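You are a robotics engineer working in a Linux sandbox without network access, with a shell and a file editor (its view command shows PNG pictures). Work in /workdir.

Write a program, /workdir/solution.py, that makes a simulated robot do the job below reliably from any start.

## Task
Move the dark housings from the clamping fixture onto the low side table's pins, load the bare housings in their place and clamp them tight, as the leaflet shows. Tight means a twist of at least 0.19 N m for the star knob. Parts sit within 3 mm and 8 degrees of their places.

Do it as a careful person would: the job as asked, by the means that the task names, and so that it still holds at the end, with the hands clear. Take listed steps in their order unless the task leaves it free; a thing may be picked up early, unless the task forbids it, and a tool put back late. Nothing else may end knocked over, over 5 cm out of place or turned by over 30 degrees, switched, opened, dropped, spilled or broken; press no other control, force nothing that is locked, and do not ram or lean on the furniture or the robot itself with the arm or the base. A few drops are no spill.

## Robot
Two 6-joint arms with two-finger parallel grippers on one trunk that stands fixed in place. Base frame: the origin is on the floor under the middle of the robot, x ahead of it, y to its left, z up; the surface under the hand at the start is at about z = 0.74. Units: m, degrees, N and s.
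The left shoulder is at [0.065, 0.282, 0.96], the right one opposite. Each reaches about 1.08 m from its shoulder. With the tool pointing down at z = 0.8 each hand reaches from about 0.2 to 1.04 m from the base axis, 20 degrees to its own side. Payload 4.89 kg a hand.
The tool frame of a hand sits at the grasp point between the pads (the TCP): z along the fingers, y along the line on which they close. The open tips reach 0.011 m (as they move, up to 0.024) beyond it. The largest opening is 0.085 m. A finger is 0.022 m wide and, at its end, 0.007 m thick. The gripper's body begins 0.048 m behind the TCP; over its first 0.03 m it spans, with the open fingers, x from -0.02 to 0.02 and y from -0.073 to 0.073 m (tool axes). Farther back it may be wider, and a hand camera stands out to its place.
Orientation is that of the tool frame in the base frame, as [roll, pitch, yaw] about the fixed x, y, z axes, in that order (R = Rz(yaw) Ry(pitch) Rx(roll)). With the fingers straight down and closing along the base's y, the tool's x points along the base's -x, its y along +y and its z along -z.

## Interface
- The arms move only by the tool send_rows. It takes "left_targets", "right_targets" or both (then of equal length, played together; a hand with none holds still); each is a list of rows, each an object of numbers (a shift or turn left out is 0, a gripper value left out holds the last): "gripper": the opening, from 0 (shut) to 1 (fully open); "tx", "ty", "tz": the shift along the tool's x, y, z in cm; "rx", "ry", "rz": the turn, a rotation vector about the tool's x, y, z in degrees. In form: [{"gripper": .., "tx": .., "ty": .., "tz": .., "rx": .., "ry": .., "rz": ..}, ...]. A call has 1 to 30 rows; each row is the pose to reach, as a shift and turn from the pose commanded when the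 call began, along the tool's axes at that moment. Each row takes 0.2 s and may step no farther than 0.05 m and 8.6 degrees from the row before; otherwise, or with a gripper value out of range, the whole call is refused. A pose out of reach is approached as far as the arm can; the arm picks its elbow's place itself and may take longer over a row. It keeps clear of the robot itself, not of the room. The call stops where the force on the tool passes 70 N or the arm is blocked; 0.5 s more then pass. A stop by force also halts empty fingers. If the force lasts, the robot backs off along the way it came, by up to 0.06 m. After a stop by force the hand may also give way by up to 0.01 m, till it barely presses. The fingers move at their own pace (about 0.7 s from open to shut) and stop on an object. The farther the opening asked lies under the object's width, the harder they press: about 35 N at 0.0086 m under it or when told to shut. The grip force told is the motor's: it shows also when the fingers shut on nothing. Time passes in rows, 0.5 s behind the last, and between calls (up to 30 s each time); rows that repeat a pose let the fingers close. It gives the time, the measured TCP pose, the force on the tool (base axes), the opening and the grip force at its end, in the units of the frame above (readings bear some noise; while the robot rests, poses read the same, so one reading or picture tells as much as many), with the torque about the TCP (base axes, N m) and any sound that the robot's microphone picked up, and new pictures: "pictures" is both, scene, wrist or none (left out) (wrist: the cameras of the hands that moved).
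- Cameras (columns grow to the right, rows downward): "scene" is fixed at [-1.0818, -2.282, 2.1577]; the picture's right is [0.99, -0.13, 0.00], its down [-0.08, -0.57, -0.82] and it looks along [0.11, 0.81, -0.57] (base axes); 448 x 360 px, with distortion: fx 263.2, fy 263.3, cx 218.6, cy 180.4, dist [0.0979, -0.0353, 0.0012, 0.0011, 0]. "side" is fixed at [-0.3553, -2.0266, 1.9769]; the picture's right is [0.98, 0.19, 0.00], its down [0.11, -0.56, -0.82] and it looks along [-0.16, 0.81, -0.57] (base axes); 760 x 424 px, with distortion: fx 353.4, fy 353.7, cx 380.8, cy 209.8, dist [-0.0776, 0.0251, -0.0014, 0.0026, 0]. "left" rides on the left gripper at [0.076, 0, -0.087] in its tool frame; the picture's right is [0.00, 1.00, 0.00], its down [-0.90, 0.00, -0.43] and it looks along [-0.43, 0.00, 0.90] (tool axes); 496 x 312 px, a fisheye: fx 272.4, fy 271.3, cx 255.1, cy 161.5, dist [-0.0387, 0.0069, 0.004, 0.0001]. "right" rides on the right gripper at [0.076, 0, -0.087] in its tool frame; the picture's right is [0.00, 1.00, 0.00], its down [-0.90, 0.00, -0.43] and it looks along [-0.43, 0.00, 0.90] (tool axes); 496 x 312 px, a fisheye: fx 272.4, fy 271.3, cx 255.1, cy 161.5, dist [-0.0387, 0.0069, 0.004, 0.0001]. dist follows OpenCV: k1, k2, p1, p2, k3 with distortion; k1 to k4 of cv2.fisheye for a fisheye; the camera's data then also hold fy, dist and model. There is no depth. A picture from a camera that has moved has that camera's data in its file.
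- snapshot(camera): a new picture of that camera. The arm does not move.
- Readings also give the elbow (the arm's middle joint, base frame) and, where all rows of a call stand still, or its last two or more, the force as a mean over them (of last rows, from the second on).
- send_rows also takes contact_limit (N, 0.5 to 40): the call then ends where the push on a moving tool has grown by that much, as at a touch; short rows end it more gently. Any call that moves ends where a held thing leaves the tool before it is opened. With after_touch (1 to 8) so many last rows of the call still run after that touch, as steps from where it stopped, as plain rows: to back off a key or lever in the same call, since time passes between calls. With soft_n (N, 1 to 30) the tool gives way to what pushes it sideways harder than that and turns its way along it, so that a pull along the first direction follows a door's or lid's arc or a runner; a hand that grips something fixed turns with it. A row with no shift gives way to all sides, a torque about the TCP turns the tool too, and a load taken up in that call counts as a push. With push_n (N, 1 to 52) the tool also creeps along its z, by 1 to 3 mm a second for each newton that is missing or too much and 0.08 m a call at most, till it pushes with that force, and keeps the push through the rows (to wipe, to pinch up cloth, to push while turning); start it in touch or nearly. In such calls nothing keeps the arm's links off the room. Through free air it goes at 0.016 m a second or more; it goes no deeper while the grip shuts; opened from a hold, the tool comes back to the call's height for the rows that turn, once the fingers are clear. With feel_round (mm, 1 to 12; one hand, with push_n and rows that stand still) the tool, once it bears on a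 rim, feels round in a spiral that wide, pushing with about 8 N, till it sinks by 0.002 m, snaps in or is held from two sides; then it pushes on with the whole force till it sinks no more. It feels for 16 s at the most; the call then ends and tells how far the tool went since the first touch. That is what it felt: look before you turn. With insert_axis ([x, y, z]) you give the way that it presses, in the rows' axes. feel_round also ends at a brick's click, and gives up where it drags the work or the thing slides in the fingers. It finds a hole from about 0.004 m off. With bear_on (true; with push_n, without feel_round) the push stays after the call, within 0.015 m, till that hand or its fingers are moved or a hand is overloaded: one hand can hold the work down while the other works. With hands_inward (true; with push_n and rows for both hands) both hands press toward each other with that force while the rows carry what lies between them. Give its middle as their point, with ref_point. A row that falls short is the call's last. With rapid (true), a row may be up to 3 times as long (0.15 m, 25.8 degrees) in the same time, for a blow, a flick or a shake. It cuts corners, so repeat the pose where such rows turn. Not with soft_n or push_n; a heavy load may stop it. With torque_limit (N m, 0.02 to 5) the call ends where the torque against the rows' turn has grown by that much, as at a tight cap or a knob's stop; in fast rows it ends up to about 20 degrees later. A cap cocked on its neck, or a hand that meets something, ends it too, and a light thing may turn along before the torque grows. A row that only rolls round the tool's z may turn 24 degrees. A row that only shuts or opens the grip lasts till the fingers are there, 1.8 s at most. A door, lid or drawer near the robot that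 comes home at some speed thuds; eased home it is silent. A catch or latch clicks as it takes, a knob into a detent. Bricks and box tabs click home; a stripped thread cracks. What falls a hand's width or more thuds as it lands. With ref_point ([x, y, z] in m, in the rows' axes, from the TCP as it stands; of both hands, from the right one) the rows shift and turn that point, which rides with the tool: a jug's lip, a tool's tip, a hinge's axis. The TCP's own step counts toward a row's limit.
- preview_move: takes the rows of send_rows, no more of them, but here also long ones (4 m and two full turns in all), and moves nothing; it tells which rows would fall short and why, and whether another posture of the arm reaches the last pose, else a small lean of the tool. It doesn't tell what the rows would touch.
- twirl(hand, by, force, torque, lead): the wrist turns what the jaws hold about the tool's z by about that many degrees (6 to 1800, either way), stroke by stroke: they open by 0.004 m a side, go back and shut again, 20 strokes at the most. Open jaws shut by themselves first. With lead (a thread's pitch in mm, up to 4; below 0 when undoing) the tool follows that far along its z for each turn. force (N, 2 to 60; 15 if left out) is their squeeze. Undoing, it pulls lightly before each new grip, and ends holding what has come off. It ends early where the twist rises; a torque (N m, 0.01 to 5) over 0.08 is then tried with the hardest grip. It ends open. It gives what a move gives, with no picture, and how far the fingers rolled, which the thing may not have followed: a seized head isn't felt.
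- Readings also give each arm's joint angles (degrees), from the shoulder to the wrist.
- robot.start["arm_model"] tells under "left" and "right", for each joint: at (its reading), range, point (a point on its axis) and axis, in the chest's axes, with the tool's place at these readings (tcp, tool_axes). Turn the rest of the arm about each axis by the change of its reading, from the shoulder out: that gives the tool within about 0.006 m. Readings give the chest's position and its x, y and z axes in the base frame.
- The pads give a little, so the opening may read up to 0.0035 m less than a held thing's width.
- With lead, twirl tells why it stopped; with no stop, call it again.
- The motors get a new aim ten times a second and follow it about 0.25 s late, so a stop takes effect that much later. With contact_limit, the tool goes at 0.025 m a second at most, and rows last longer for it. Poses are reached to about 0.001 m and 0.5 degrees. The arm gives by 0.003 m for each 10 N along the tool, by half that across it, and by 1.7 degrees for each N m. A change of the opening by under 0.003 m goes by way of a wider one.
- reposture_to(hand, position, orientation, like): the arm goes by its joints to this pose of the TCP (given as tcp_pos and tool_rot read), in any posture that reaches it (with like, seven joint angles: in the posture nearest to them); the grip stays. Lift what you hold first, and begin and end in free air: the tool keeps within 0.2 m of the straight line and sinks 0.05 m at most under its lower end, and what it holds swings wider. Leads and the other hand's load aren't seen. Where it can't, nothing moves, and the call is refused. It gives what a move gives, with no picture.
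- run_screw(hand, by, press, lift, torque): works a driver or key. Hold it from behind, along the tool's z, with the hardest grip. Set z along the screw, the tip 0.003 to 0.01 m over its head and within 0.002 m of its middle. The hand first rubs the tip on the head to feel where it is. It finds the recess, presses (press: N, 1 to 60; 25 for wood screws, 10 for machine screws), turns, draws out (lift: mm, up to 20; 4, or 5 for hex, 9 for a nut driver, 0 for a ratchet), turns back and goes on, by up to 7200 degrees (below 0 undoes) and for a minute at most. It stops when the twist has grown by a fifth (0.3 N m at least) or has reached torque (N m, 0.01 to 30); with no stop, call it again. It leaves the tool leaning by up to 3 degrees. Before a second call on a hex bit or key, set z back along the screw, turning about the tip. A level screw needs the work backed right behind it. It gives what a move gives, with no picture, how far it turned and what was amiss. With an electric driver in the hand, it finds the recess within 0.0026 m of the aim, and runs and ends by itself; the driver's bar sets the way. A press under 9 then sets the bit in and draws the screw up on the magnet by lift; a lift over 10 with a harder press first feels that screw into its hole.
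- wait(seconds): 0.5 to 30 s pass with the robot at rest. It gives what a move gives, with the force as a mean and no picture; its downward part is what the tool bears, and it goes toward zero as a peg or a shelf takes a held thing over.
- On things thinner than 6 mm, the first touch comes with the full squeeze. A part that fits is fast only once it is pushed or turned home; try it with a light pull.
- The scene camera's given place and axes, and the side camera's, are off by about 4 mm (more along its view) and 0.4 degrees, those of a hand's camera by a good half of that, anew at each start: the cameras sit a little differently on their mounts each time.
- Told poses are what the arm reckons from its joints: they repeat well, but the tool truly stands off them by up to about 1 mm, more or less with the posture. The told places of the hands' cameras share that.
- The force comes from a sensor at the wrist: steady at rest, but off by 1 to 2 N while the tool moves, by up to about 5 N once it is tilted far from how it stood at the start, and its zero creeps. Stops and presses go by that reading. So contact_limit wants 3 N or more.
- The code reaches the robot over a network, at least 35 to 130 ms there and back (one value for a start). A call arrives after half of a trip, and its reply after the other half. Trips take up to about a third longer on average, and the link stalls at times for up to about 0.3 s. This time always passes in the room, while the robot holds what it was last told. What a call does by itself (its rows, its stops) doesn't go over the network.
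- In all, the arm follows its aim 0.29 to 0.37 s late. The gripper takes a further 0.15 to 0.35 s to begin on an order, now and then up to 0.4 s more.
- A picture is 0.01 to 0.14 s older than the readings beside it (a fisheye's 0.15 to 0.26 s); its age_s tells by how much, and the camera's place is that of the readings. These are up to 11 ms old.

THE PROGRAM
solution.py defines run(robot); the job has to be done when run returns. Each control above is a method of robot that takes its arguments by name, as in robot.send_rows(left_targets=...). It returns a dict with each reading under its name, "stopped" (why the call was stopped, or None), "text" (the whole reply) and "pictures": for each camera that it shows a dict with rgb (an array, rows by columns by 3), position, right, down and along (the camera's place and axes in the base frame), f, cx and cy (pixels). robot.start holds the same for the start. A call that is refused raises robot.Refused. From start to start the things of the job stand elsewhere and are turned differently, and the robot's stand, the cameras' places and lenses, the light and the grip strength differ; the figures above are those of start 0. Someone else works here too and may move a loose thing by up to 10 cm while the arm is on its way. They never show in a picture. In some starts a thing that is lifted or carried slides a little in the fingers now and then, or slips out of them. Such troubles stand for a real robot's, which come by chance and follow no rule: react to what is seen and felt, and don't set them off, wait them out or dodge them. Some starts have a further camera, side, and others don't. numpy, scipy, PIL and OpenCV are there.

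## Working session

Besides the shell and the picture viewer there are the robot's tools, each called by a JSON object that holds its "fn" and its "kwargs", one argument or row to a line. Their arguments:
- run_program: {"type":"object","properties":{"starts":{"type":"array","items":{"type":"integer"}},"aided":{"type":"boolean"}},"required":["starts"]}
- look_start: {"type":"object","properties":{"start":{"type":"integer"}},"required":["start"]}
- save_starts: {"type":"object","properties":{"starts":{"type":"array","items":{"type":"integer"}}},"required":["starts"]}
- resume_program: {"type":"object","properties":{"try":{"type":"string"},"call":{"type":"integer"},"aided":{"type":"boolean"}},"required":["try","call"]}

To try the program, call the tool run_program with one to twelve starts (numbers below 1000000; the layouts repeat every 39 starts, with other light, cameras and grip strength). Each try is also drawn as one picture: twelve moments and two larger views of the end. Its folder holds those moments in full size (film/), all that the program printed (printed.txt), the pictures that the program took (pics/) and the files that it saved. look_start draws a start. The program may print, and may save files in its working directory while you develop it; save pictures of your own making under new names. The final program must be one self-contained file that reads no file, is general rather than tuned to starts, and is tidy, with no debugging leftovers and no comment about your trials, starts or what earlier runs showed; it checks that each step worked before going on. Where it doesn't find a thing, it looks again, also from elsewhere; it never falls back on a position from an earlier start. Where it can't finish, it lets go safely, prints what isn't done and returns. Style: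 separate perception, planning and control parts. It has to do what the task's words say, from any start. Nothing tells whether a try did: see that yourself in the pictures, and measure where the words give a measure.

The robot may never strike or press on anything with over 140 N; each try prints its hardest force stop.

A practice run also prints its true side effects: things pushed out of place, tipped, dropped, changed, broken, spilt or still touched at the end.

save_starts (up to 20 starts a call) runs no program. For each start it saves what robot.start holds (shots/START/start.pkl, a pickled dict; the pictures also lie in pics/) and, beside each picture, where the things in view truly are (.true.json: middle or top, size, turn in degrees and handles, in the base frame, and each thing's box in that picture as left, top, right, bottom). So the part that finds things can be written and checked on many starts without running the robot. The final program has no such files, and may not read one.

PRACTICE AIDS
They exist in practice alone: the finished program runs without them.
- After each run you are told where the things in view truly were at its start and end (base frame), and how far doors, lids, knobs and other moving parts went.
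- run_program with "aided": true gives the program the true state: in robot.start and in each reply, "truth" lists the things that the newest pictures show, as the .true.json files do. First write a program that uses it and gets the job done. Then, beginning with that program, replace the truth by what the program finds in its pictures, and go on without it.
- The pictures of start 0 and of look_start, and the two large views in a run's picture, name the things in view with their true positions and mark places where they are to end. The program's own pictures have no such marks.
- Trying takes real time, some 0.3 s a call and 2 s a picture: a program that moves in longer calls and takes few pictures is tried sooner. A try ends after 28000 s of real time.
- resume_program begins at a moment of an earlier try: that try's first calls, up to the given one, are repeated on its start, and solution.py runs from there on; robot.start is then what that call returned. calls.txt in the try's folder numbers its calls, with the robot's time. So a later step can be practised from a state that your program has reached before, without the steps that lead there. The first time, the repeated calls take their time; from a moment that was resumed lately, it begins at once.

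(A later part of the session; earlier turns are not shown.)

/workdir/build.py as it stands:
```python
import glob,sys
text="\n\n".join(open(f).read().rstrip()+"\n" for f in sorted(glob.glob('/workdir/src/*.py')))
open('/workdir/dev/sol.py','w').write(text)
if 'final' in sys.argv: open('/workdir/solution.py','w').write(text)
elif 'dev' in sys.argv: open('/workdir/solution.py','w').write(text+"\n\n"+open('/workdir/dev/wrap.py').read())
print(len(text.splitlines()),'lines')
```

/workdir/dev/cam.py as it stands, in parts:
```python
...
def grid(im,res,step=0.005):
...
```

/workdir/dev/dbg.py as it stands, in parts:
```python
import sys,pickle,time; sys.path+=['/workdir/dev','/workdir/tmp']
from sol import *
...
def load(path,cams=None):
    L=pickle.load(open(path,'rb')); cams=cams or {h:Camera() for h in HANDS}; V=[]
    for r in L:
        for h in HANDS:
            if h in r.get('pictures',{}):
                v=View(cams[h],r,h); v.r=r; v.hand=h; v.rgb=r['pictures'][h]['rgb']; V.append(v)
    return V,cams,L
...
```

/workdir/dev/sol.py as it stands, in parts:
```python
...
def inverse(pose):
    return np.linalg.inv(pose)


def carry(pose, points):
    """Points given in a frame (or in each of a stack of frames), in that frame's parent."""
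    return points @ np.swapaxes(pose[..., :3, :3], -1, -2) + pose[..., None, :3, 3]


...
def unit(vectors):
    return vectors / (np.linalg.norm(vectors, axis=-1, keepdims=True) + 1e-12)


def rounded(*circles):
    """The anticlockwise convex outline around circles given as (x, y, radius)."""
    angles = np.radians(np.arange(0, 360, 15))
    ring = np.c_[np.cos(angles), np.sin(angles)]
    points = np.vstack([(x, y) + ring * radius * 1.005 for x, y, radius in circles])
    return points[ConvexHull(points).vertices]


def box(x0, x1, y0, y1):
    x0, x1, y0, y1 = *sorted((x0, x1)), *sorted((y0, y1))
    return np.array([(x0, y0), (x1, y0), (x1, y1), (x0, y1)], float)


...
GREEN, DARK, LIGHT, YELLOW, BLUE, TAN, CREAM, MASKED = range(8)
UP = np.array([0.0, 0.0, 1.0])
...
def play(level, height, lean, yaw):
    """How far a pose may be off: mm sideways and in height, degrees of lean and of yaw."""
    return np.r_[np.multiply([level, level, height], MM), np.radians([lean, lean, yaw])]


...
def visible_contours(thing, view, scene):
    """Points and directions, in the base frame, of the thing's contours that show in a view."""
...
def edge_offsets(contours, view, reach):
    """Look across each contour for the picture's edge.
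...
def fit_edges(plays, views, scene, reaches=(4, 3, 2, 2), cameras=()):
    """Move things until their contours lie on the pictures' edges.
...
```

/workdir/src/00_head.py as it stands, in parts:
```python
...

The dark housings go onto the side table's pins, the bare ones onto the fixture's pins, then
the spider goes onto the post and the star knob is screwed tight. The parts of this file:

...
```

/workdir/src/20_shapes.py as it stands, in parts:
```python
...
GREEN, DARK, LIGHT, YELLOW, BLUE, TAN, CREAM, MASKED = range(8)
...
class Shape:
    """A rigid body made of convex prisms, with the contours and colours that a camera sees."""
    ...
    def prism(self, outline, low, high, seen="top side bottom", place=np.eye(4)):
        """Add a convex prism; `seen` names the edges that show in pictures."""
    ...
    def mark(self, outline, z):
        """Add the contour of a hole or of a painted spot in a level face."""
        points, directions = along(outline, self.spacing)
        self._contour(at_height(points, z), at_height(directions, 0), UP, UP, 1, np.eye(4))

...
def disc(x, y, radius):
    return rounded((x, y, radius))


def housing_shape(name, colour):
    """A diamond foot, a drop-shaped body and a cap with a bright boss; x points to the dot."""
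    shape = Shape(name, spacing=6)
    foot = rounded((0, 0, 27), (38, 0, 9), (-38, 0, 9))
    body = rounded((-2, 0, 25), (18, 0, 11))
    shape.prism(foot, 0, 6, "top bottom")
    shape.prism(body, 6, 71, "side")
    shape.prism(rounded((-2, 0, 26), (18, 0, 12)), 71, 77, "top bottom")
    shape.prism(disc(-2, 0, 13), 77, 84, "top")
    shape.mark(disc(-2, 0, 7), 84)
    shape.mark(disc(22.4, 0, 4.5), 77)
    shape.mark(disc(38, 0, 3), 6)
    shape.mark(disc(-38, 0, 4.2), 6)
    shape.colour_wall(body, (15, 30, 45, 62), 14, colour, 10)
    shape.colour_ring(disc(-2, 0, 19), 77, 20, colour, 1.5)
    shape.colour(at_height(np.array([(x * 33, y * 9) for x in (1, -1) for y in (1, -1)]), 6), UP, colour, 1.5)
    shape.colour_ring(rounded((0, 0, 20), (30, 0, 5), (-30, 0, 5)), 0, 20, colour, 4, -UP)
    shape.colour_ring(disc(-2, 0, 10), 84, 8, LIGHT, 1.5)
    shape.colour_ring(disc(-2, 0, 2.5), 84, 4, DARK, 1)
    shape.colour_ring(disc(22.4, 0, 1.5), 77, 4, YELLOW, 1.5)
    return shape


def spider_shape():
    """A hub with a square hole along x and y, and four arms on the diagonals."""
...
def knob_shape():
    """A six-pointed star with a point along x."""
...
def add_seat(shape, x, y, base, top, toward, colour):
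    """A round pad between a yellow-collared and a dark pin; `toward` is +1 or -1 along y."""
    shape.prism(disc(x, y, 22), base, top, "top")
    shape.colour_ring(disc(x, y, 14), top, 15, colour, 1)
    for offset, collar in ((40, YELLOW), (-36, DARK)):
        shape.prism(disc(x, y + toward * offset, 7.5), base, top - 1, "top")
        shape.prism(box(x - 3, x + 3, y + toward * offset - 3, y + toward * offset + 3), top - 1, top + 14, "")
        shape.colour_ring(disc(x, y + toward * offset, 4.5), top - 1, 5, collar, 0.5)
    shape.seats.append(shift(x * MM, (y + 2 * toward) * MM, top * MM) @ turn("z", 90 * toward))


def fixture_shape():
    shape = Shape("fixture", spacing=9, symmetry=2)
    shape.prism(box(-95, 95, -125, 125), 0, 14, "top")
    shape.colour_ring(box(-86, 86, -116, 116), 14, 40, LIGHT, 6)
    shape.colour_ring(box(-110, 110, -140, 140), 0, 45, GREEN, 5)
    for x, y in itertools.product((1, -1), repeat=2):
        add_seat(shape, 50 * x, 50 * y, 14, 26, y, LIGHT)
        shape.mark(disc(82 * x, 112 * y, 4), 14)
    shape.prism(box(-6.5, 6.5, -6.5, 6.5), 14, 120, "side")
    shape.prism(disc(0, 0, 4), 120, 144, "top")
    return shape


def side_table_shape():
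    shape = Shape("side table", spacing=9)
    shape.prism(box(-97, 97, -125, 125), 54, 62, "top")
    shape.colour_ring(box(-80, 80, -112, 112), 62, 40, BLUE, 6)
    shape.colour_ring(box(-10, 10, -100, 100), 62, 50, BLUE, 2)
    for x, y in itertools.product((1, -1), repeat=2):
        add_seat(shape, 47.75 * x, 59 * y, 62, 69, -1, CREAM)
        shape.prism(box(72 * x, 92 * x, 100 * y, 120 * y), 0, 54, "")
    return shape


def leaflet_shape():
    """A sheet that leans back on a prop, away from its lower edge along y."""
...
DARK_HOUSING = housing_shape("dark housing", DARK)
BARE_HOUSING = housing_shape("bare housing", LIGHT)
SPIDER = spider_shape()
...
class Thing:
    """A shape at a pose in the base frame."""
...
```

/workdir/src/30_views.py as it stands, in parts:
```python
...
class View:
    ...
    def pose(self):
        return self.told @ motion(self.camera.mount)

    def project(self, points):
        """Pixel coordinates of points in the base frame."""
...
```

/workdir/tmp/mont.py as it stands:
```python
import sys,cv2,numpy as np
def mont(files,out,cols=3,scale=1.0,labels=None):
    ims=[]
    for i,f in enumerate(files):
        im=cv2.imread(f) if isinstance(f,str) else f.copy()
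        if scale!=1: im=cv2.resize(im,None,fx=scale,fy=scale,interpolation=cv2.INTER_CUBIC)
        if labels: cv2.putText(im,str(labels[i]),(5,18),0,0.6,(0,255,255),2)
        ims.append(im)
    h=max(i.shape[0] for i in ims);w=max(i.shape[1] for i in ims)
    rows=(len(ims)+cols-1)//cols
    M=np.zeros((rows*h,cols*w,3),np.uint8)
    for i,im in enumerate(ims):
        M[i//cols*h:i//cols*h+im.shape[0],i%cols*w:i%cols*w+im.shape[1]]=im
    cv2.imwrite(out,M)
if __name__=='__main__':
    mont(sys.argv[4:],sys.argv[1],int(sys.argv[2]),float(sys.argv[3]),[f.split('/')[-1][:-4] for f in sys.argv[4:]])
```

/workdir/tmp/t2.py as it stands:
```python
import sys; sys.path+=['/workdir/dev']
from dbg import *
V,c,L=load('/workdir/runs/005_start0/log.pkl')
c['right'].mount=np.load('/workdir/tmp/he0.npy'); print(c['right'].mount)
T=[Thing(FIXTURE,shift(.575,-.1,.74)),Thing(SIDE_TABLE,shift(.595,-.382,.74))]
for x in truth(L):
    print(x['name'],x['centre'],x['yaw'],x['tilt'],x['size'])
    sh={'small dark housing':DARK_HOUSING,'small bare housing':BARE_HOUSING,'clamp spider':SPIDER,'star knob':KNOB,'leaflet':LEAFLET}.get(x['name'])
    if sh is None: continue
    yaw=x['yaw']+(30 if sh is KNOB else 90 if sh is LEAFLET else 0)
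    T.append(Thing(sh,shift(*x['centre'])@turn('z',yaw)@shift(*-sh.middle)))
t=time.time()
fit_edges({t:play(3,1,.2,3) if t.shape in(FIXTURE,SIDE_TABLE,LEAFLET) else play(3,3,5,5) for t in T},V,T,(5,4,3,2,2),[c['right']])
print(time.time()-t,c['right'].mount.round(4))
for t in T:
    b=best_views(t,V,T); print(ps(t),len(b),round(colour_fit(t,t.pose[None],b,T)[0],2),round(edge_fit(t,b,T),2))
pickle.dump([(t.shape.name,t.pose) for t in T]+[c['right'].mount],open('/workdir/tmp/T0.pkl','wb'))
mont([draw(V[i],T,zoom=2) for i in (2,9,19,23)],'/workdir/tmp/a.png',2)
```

View /workdir/tmp/a.png

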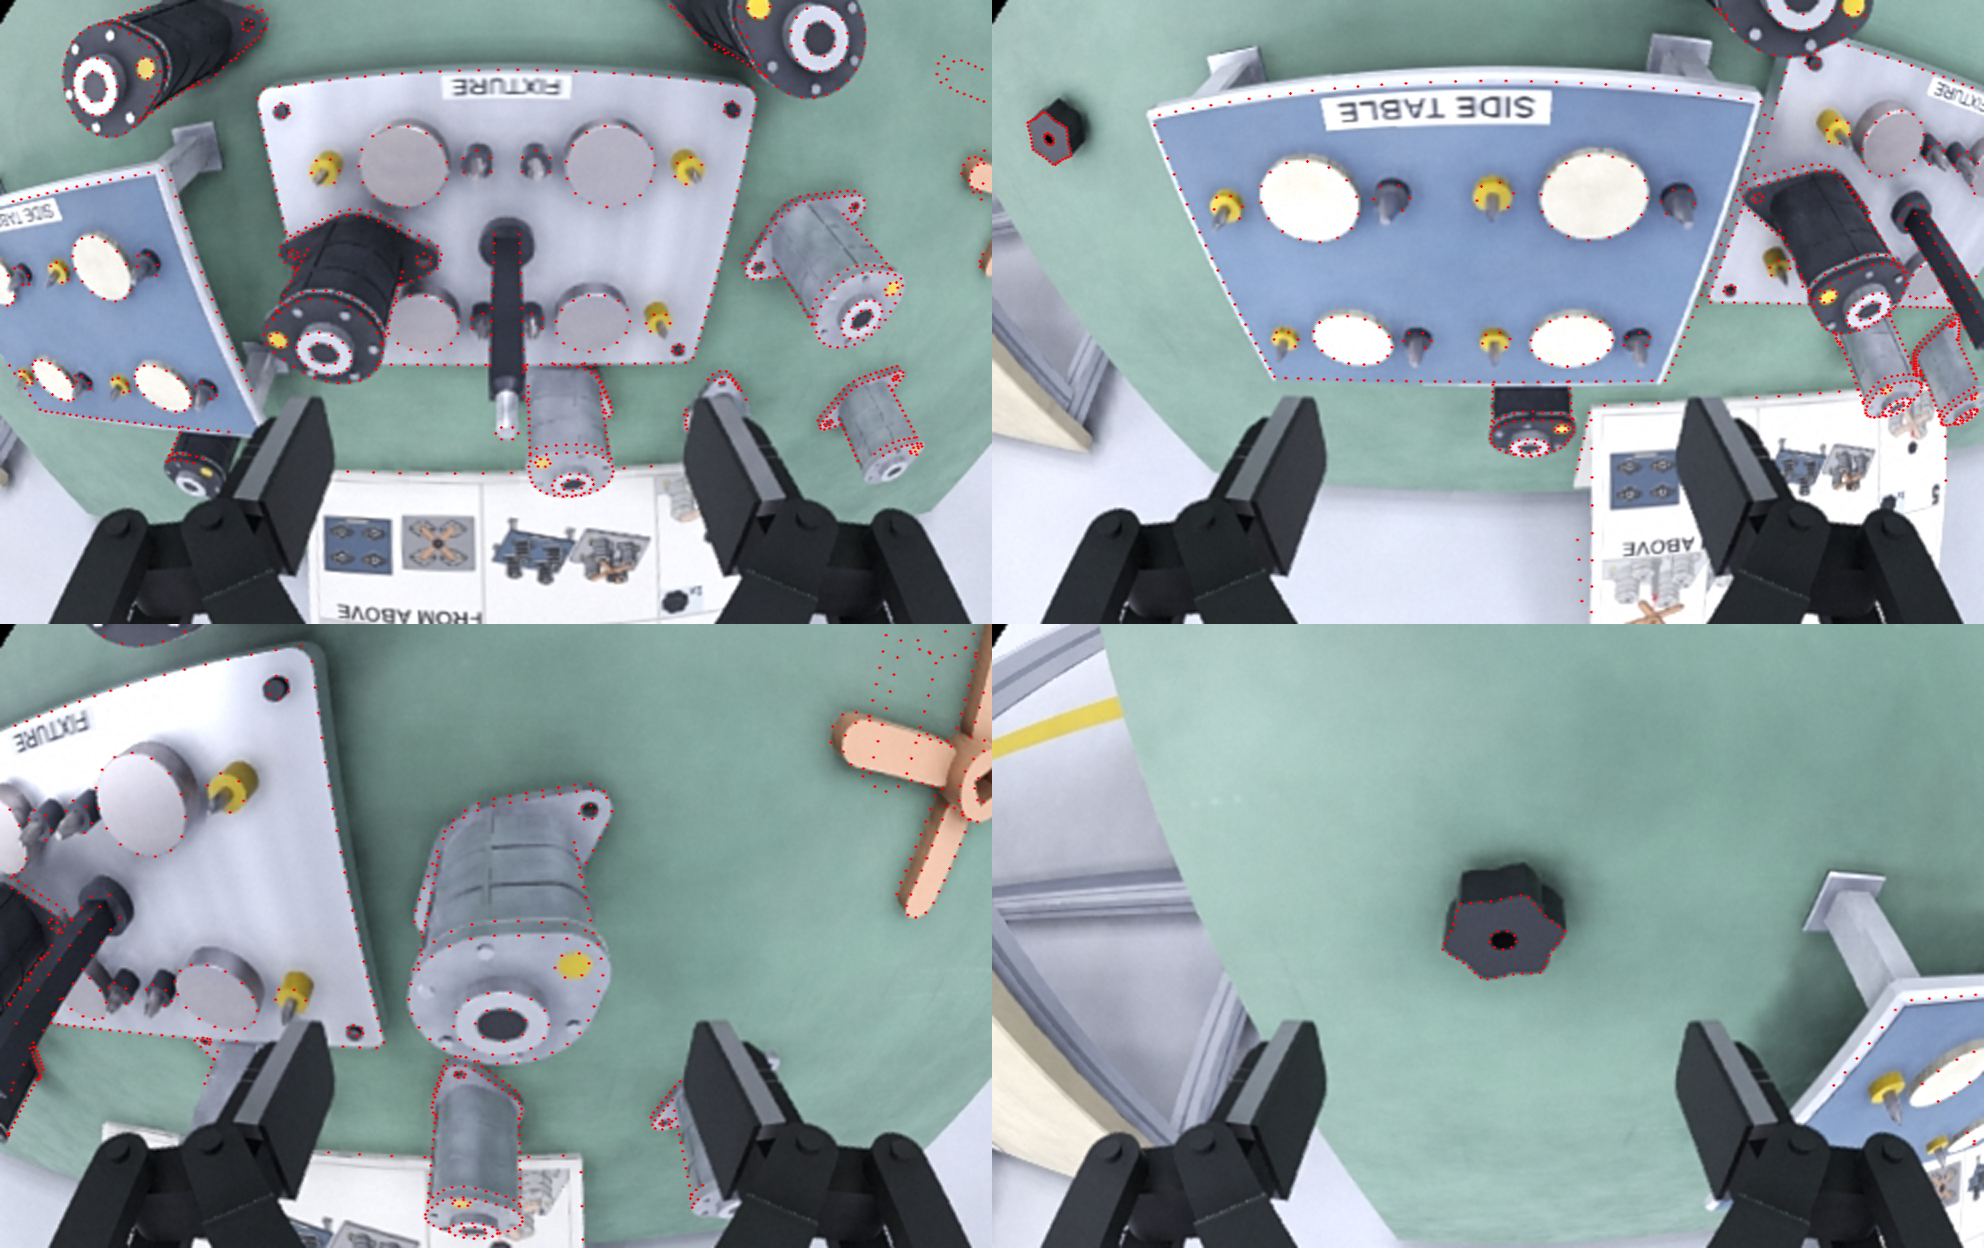

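```bash
cd /workdir && cat > tmp/cal.py <<'E'
import sys; sys.path+=['/workdir/dev']
from dbg import *
orig=Shape._contour
def tagged(self,points,direction,face,other,crease,place):
    n=len(self.contours); orig(self,points,direction,face,other,crease,place)
    side=np.ndim(direction)==1
    g=self.__dict__.setdefault('groups',[]); g.append((n,len(self.contours),side))
Shape._contour=tagged
SH={s.name:s for s in (housing_shape('dark housing',DARK),housing_shape('bare housing',LIGHT),spider_shape(),knob_shape(),fixture_shape(),side_table_shape(),leaflet_shape())}
V,c,L=load('/workdir/runs/005_start0/log.pkl')
D=pickle.load(open('/workdir/tmp/T0.pkl','rb')); c['right'].mount=D[-1]
T=[Thing(SH[n],p) for n,p in D[:-2]]
Vs=V[:21]
fit_edges({t:play(3,.2,.05,3) for t in T},Vs,T,(4,3,2,2),[c['right']])
import copy
for name in sys.argv[1:]:
  sh=[s for n,s in SH.items() if n.startswith(name)][0]; print(sh.name); full=sh.contours
  for a,b,side in sh.groups:
    A=[];y=[];w=[]
    sub=copy.copy(sh); sub.contours=full[a:b]; cen=full[a:b,:3].mean(0)
    for t in T:
      if t.shape is not sh: continue
      for v in (V if sh.name=='star knob' else Vs):
        if np.linalg.norm(v.pose[:3,3]-t.middle)>.42: continue
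        cs=visible_contours(Thing(sub,t.pose),v,T)
        if not len(cs): continue
        o,cl,way=edge_offsets(cs,v,2); R=t.pose[:3,:3]; way=way@R*1e-3; d=cs[:,3:]@R; p=carry(inverse(t.pose),cs[:,:3])
        out=unit((p-cen)*(1,1,0)) if side else np.cross(d,UP)
        big=np.ptp(full[a:b,0])>.1
        A.append(np.c_[(way*out).sum(1)*(abs(out[:,0])>.7 if big else 1),(way*out).sum(1)*(abs(out[:,1])>.7)*big,way]);y.append(o);w.append(cl)
    if not A: continue
    A=np.vstack(A);y=np.concatenate(y);w=np.concatenate(w); x=np.zeros(5)
    for _ in range(6):
        W=w/(1+((y-A@x)/.5)**2); x=np.linalg.solve(A.T*W@A+np.eye(5)*.5,A.T@(W*y))
    print(f'  {"side" if side else "ring"} c={np.round(cen*1e3,1)} size={np.round(np.ptp(full[a:b,:2],axis=0)*1e3,0)} n={len(y)} clear={w.mean():.2f} dr={x[0]:.2f},{x[1]:.2f} d={x[2:].round(2)} mad={np.median(abs(y-A@x)):.2f}')
E
python3 tmp/cal.py dark bare fix side spider star | awk '!/side c/ || NR%3==0' | cut -c1-140
```

```text
dark housing
  ring c=[ 0. -0.  6.] size=[94. 54.] n=942 clear=0.75 dr=0.21,0.00 d=[-0.66 -0.04 -0.15] mad=0.45
  ring c=[ 0. -0.  0.] size=[94. 54.] n=491 clear=0.63 dr=-0.65,0.00 d=[-0.38 -0.03 -0.62] mad=0.58
  side c=[ 1.5 -0.  20.8] size=[56. 50.] n=76 clear=0.56 dr=-0.04,0.00 d=[ 0.27 -0.06  0.  ] mad=0.90
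  side c=[ 1.5 -0.  38.5] size=[56. 50.] n=78 clear=0.73 dr=-0.13,0.00 d=[ 0.22 -0.06  0.  ] mad=0.57
  side c=[ 1.5 -0.  56.2] size=[56. 50.] n=73 clear=0.72 dr=0.01,0.00 d=[ 0.17 -0.02 -0.  ] mad=0.43
  ring c=[-0.3  0.  77. ] size=[57. 52.] n=1005 clear=0.67 dr=0.57,0.00 d=[0.25 0.03 0.13] mad=0.45
  ring c=[-0.3  0.  71. ] size=[57. 52.] n=392 clear=0.76 dr=-0.09,0.00 d=[ 0.11  0.26 -0.09] mad=0.88
  ring c=[-2. -0. 84.] size=[25. 26.] n=503 clear=0.91 dr=0.11,0.00 d=[-0.14  0.03 -0.23] mad=0.19
  ring c=[-2.  0. 84.] size=[13. 14.] n=254 clear=0.92 dr=-0.28,0.00 d=[-0.09 -0.02 -0.15] mad=0.20
  ring c=[22.4  0.  77. ] size=[8. 9.] n=224 clear=0.89 dr=0.10,0.00 d=[ 0.46 -0.    0.39] mad=0.19
  ring c=[38.  0.  6.] size=[5. 6.] n=158 clear=0.36 dr=0.06,0.00 d=[ 0.95 -0.12  0.39] mad=0.83
  ring c=[-38.  -0.   6.] size=[7. 8.] n=138 clear=0.46 dr=-0.03,0.00 d=[ 0.34  0.2  -0.08] mad=0.66
bare housing
  ring c=[ 0. -0.  6.] size=[94. 54.] n=754 clear=0.74 dr=0.27,0.00 d=[-0.61  0.21  0.08] mad=0.34
  ring c=[ 0. -0.  0.] size=[94. 54.] n=414 clear=0.57 dr=-1.06,0.00 d=[-0.5  -0.2  -1.26] mad=0.80
  side c=[ 1.5 -0.  20.8] size=[56. 50.] n=58 clear=0.51 dr=-0.21,0.00 d=[ 0.47 -0.64 -0.  ] mad=0.75
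  side c=[ 1.5 -0.  38.5] size=[56. 50.] n=56 clear=0.56 dr=0.09,0.00 d=[ 0.07  0.07 -0.  ] mad=0.73
  side c=[ 1.5 -0.  56.2] size=[56. 50.] n=54 clear=0.57 dr=-0.07,0.00 d=[ 0.17 -0.64  0.  ] mad=0.62
  ring c=[-0.3  0.  77. ] size=[57. 52.] n=672 clear=0.70 dr=0.67,0.00 d=[ 0.29 -0.11  0.33] mad=0.30
  ring c=[-0.3  0.  71. ] size=[57. 52.] n=302 clear=0.46 dr=-0.32,0.00 d=[-0.2   0.03 -0.95] mad=0.96
  ring c=[-2. -0. 84.] size=[25. 26.] n=336 clear=0.76 dr=-0.11,0.00 d=[-0.05 -0.08 -0.11] mad=0.28
  ring c=[-2.  0. 84.] size=[13. 14.] n=167 clear=0.90 dr=-0.42,0.00 d=[-0.13  0.09  0.11] mad=0.21
  ring c=[22.4  0.  77. ] size=[8. 9.] n=153 clear=0.74 dr=-0.26,0.00 d=[ 0.46 -0.05  0.53] mad=0.26
  ring c=[38.  0.  6.] size=[5. 6.] n=168 clear=0.78 dr=-0.23,0.00 d=[1.05 0.29 0.27] mad=0.18
  ring c=[-38.  -0.   6.] size=[7. 8.] n=99 clear=0.79 dr=-0.49,0.00 d=[0.11 0.05 0.22] mad=0.15
fixture
  ring c=[ 0.  0. 14.] size=[190. 250.] n=1261 clear=0.86 dr=0.08,0.15 d=[ 0.04 -0.01 -0.08] mad=0.17
  ring c=[50. 50. 26.] size=[44. 44.] n=241 clear=0.55 dr=-0.09,0.00 d=[-0.37 -0.16 -0.39] mad=0.44
  ring c=[50. 90. 25.] size=[13. 15.] n=72 clear=0.56 dr=-0.21,0.00 d=[0.06 0.78 0.48] mad=0.29
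  ring c=[50. 14. 25.] size=[15. 13.] n=79 clear=0.54 dr=-0.12,0.00 d=[ 0.02 -0.2   0.63] mad=0.50
  ring c=[ 82. 112.  14.] size=[8. 7.] n=81 clear=0.81 dr=0.18,0.00 d=[ 0.18 -0.12  0.51] mad=0.36
  ring c=[ 50. -50.  26.] size=[44. 44.] n=163 clear=0.58 dr=-0.16,0.00 d=[-0.14 -0.26 -0.52] mad=0.39
  ring c=[ 50. -90.  25.] size=[13. 15.] n=48 clear=0.60 dr=-0.23,0.00 d=[ 0.19 -0.6   0.04] mad=0.29
  ring c=[ 50. -14.  25.] size=[15. 13.] n=61 clear=0.63 dr=-0.11,0.00 d=[-0.   -0.19  0.41] mad=0.37
  ring c=[  82. -112.   14.] size=[8. 7.] n=52 clear=0.82 dr=0.27,0.00 d=[0.43 0.06 0.69] mad=0.33
  ring c=[-50.  50.  26.] size=[44. 44.] n=248 clear=0.56 dr=-0.39,0.00 d=[-0.06 -0.19 -0.43] mad=0.49
  ring c=[-50.  90.  25.] size=[15. 13.] n=85 clear=0.69 dr=-0.14,0.00 d=[0.21 0.81 0.6 ] mad=0.22
  ring c=[-50.  14.  25.] size=[15. 13.] n=88 clear=0.65 dr=-0.21,0.00 d=[ 0.12 -0.03  0.68] mad=0.29
  ring c=[-82. 112.  14.] size=[8. 7.] n=76 clear=0.85 dr=0.16,0.00 d=[ 0.17 -0.04  1.16] mad=0.28
  ring c=[-50. -50.  26.] size=[44. 44.] n=248 clear=0.63 dr=-0.15,0.00 d=[-0.34 -0.05 -0.3 ] mad=0.42
  ring c=[-50. -90.  25.] size=[13. 15.] n=83 clear=0.68 dr=-0.18,0.00 d=[ 0.12 -0.76  0.42] mad=0.30
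  ring c=[-50. -14.  25.] size=[15. 13.] n=90 clear=0.64 dr=-0.26,0.00 d=[ 0.21 -0.03  0.68] mad=0.30
  ring c=[ -82. -112.   14.] size=[8. 7.] n=88 clear=0.85 dr=0.20,0.00 d=[ 0.26 -0.07  0.73] mad=0.31
  side c=[ 0.   0.  36.1] size=[13. 13.] n=39 clear=0.56 dr=0.56,0.00 d=[0.   0.18 0.  ] mad=0.19
  side c=[ 0.   0.  62.6] size=[13. 13.] n=37 clear=0.78 dr=0.58,0.00 d=[ 0.06  0.13 -0.  ] mad=0.17
  side c=[ 0.   0.  89.1] size=[13. 13.] n=36 clear=0.73 dr=0.58,0.00 d=[ 0.14  0.2  -0.  ] mad=0.19
  side c=[  0.    0.  115.6] size=[13. 13.] n=23 clear=0.80 dr=0.48,0.00 d=[ 0.09  0.07 -0.  ] mad=0.16
  ring c=[  0.  -0. 144.] size=[7. 8.] n=60 clear=0.56 dr=-0.57,0.00 d=[ 0.44  0.09 -0.27] mad=0.47
side table
  ring c=[ 0.  0. 62.] size=[194. 250.] n=884 clear=0.73 dr=-1.00,-0.21 d=[-0.3   1.01  1.09] mad=0.39
  ring c=[47.8 59.  69. ] size=[44. 44.] n=184 clear=0.90 dr=0.14,0.00 d=[-0.46  0.2   0.46] mad=0.21
  ring c=[47.8 19.  68. ] size=[15. 15.] n=68 clear=0.71 dr=0.00,0.00 d=[-0.06 -0.88  1.05] mad=0.30
  ring c=[47.8 95.  68. ] size=[15. 13.] n=61 clear=0.62 dr=0.44,0.00 d=[-0.2   0.01  0.93] mad=0.88
  ring c=[ 47.8 -59.   69. ] size=[44. 44.] n=129 clear=0.90 dr=0.12,0.00 d=[-0.12  0.04  0.18] mad=0.13
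  ring c=[ 47.7 -99.   68. ] size=[13. 15.] n=37 clear=0.66 dr=-0.10,0.00 d=[ 0.19 -0.89  0.84] mad=0.29
  ring c=[ 47.8 -23.   68. ] size=[13. 15.] n=61 clear=0.67 dr=0.39,0.00 d=[-0.31  0.07  0.33] mad=0.75
  ring c=[-47.7  59.   69. ] size=[44. 44.] n=170 clear=0.90 dr=0.02,0.00 d=[-0.87 -0.06  0.19] mad=0.18
  ring c=[-47.7  19.   68. ] size=[15. 15.] n=57 clear=0.77 dr=-0.01,0.00 d=[-0.59 -1.04  1.03] mad=0.17
  ring c=[-47.8  95.   68. ] size=[13. 15.] n=63 clear=0.59 dr=-0.13,0.00 d=[-0.5   0.08  1.29] mad=0.64
  ring c=[-47.7 -59.   69. ] size=[44. 44.] n=106 clear=0.91 dr=0.06,0.00 d=[-0.48 -0.17 -0.35] mad=0.17
  ring c=[-47.8 -99.   68. ] size=[13. 15.] n=29 clear=0.82 dr=-0.07,0.00 d=[-0.27 -1.04  0.66] mad=0.15
  ring c=[-47.7 -23.   68. ] size=[13. 15.] n=45 clear=0.63 dr=-0.18,0.00 d=[-0.14  0.11  1.02] mad=0.34
spider
  ring c=[ 0.  0. 20.] size=[35. 35.] n=92 clear=0.78 dr=-0.07,0.00 d=[-0.26 -0.37  0.34] mad=0.18
  side c=[-0.  0. 10.] size=[36. 36.] n=13 clear=0.22 dr=-0.42,0.00 d=[-0.12 -0.11 -0.  ] mad=1.50
  ring c=[-0. -0. 20.] size=[14. 14.] n=47 clear=0.91 dr=0.05,0.00 d=[-0.27 -0.34  0.38] mad=0.12
  ring c=[-0.  0. 10.] size=[119. 119.] n=188 clear=0.86 dr=0.11,0.08 d=[ 0.14 -0.01 -0.48] mad=0.20
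  ring c=[-0.  0.  0.] size=[119. 119.] n=79 clear=0.70 dr=-0.59,-0.26 d=[0.34 0.09 0.03] mad=0.32
  ring c=[ 0.  0. 10.] size=[119. 119.] n=204 clear=0.84 dr=0.10,-0.05 d=[ 0.11  0.07 -0.21] mad=0.12
  ring c=[0. 0. 0.] size=[119. 119.] n=112 clear=0.71 dr=0.13,0.03 d=[0.06 0.13 0.61] mad=0.14
star knob
  ring c=[ 0.  0. 20.] size=[38. 34.] n=320 clear=0.71 dr=0.20,0.00 d=[-0.15  0.1  -0.17] mad=0.25
  ring c=[ 0. -0. 20.] size=[8. 8.] n=72 clear=0.83 dr=-0.26,0.00 d=[-0.13  0.05  0.06] mad=0.21
```

```bash
cd /workdir && python3 - <<'E'
p='src/20_shapes.py'; s=open(p).read()
for a,b in [("rounded((0, 0, 27), (38, 0, 9), (-38, 0, 9))","rounded((-2, 0, 27.6), (39, 0, 8), (-38, 0, 9))"),
("rounded((-2, 0, 25), (18, 0, 11))","rounded((-2, 0, 25), (18.5, 0, 11))"),
("rounded((-2, 0, 26), (18, 0, 12))","rounded((-2, 0, 26.5), (18.5, 0, 12.5))"),
("disc(-2, 0, 7), 84","disc(-2, 0, 6.7), 84"),("disc(22.4, 0, 4.5), 77","disc(22.9, 0, 4.5), 77.3"),("disc(22.4, 0, 1.5)","disc(22.9, 0, 1.5)"),
("disc(38, 0, 3)","disc(39, 0, 2.9)"),("disc(-38, 0, 4.2)","disc(-38, 0, 3.9)"),
("((40, YELLOW)","((41, YELLOW)"),("base, top - 1, \"top\")","base, top, \"top\")"),("top - 1, top + 14","top, top + 15"),("top - 1, 5, collar","top, 5, collar"),
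("box(-6.5, 6.5, -6.5, 6.5), 14, 120","box(-6.9, 6.9, -6.9, 6.9), 14, 122"),("disc(0, 0, 4), 120, 144","disc(0, 0, 3.7), 122, 144"),
("""    shape.prism(box(-97, 97, -125, 125), 54, 62, "top")
""","""    shape.prism(box(-98, 98, -126, 128), 54, 62, "")
    shape.mark(box(-96, 96, -124, 126), 62.5)
"""),("47.75 * x","48 * x")]:
    assert a in s,a; s=s.replace(a,b)
open(p,'w').write(s)
E
python3 build.py; python3 tmp/t2.py | tail -15 | head -3; python3 tmp/cal.py dark side | awk '!/side c/' | cut -c1-140; cat > tmp/t3.py <<'E'
import sys; sys.path+=['/workdir/dev']
from dbg import *
from cam import grid
V,c,L=load('/workdir/runs/005_start0/log.pkl')
D=pickle.load(open('/workdir/tmp/T0.pkl','rb')); c['right'].mount=D[-1]; P=D[1][1]
def plane(v,P,o,w,res):
    a=(np.arange(int(w/res))+.5)*res-w/2
    pts=np.array(o)+a[None,:,None]*np.array([1,0,0])-a[:,None,None]*np.array([0,1,0])
    uv=v.project(carry(P,pts.reshape(-1,3))).reshape(len(a),len(a),2).astype(np.float32)
    return grid(cv2.remap(v.rgb,uv,None,cv2.INTER_CUBIC),res)
mont([plane(V[i],P,o,.09,.0002) for i,o in ((23,(-.08,-.11,.003)),(9,(-.08,.11,.003)),(2,(-.08,.11,.003)),(10,(-.08,-.11,.003)),(2,(.08,.11,.003)),(22,(-.08,-.11,.003)))],'/workdir/tmp/a.png',3)
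E
python3 tmp/t3.py
```

```text
609 lines
3.860644817352295 [-0.0004  0.001  -0.001  -0.0048  0.0049  0.0002]
fixture       (0.5758 -0.1000 0.8119) yaw   -0.0 lean  0.1 6 0.94 0.75
side table    (0.5959 -0.3811 0.7817) yaw   -0.1 lean  0.2 6 0.93 0.78
dark housing
  ring c=[-0.4 -0.   6. ] size=[94. 55.] n=940 clear=0.76 dr=-0.01,0.00 d=[-0.09 -0.04 -0.02] mad=0.28
  ring c=[-0.4 -0.   0. ] size=[94. 55.] n=480 clear=0.62 dr=-1.01,0.00 d=[-0.12 -0.04 -1.08] mad=0.53
  ring c=[-0.1  0.  77. ] size=[59. 53.] n=1044 clear=0.70 dr=0.14,0.00 d=[ 0.22 -0.03  0.23] mad=0.43
  ring c=[-0.1  0.  71. ] size=[59. 53.] n=406 clear=0.76 dr=0.14,0.00 d=[-0.24  0.09 -0.58] mad=0.60
  ring c=[-2. -0. 84.] size=[25. 26.] n=504 clear=0.91 dr=0.11,0.00 d=[-0.09  0.04 -0.11] mad=0.19
  ring c=[-2. -0. 84.] size=[13. 13.] n=256 clear=0.92 dr=0.02,0.00 d=[-0.05  0.01 -0.07] mad=0.22
  ring c=[22.9  0.  77.3] size=[8. 9.] n=225 clear=0.89 dr=0.11,0.00 d=[-0.01  0.07  0.14] mad=0.16
  ring c=[39.  0.  6.] size=[6. 5.] n=155 clear=0.39 dr=0.13,0.00 d=[-0.01 -0.02  0.31] mad=0.76
  ring c=[-38.   0.   6.] size=[7. 8.] n=136 clear=0.47 dr=0.23,0.00 d=[0.03 0.21 0.1 ] mad=0.62
side table
  ring c=[ 0.   1.  62.5] size=[192. 250.] n=878 clear=0.72 dr=-0.26,0.43 d=[-0.17  0.73  0.57] mad=0.31
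  ring c=[48. 59. 69.] size=[44. 44.] n=184 clear=0.90 dr=0.12,0.00 d=[-0.23 -0.07 -0.02] mad=0.22
  ring c=[48. 18. 69.] size=[15. 15.] n=67 clear=0.71 dr=0.03,0.00 d=[ 0.08 -0.08 -0.15] mad=0.20
  ring c=[48. 95. 69.] size=[15. 13.] n=61 clear=0.56 dr=-0.04,0.00 d=[0.07 0.31 0.39] mad=0.45
  ring c=[ 48. -59.  69.] size=[44. 44.] n=129 clear=0.90 dr=0.12,0.00 d=[-0.14 -0.16 -0.27] mad=0.13
  ring c=[  48. -100.   69.] size=[13. 15.] n=36 clear=0.66 dr=-0.04,0.00 d=[ 0.15 -0.12 -0.2 ] mad=0.24
  ring c=[ 48. -23.  69.] size=[13. 15.] n=60 clear=0.62 dr=-0.12,0.00 d=[-0.24  0.02  0.42] mad=0.42
  ring c=[-48.  59.  69.] size=[44. 44.] n=170 clear=0.90 dr=-0.00,0.00 d=[-0.14 -0.15 -0.1 ] mad=0.19
  ring c=[-48.  18.  69.] size=[15. 15.] n=55 clear=0.81 dr=0.01,0.00 d=[-0.   -0.08 -0.01] mad=0.16
  ring c=[-48.  95.  69.] size=[15. 13.] n=65 clear=0.63 dr=-0.06,0.00 d=[-0.11 -0.06  0.47] mad=0.43
  ring c=[-48. -59.  69.] size=[44. 44.] n=105 clear=0.91 dr=0.06,0.00 d=[ 0.03 -0.21 -0.62] mad=0.16
  ring c=[ -48. -100.   69.] size=[13. 15.] n=29 clear=0.84 dr=0.02,0.00 d=[ 0.13 -0.14 -0.31] mad=0.11
  ring c=[-48. -23.  69.] size=[13. 15.] n=45 clear=0.59 dr=-0.16,0.00 d=[0.3  0.   0.07] mad=0.28
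```

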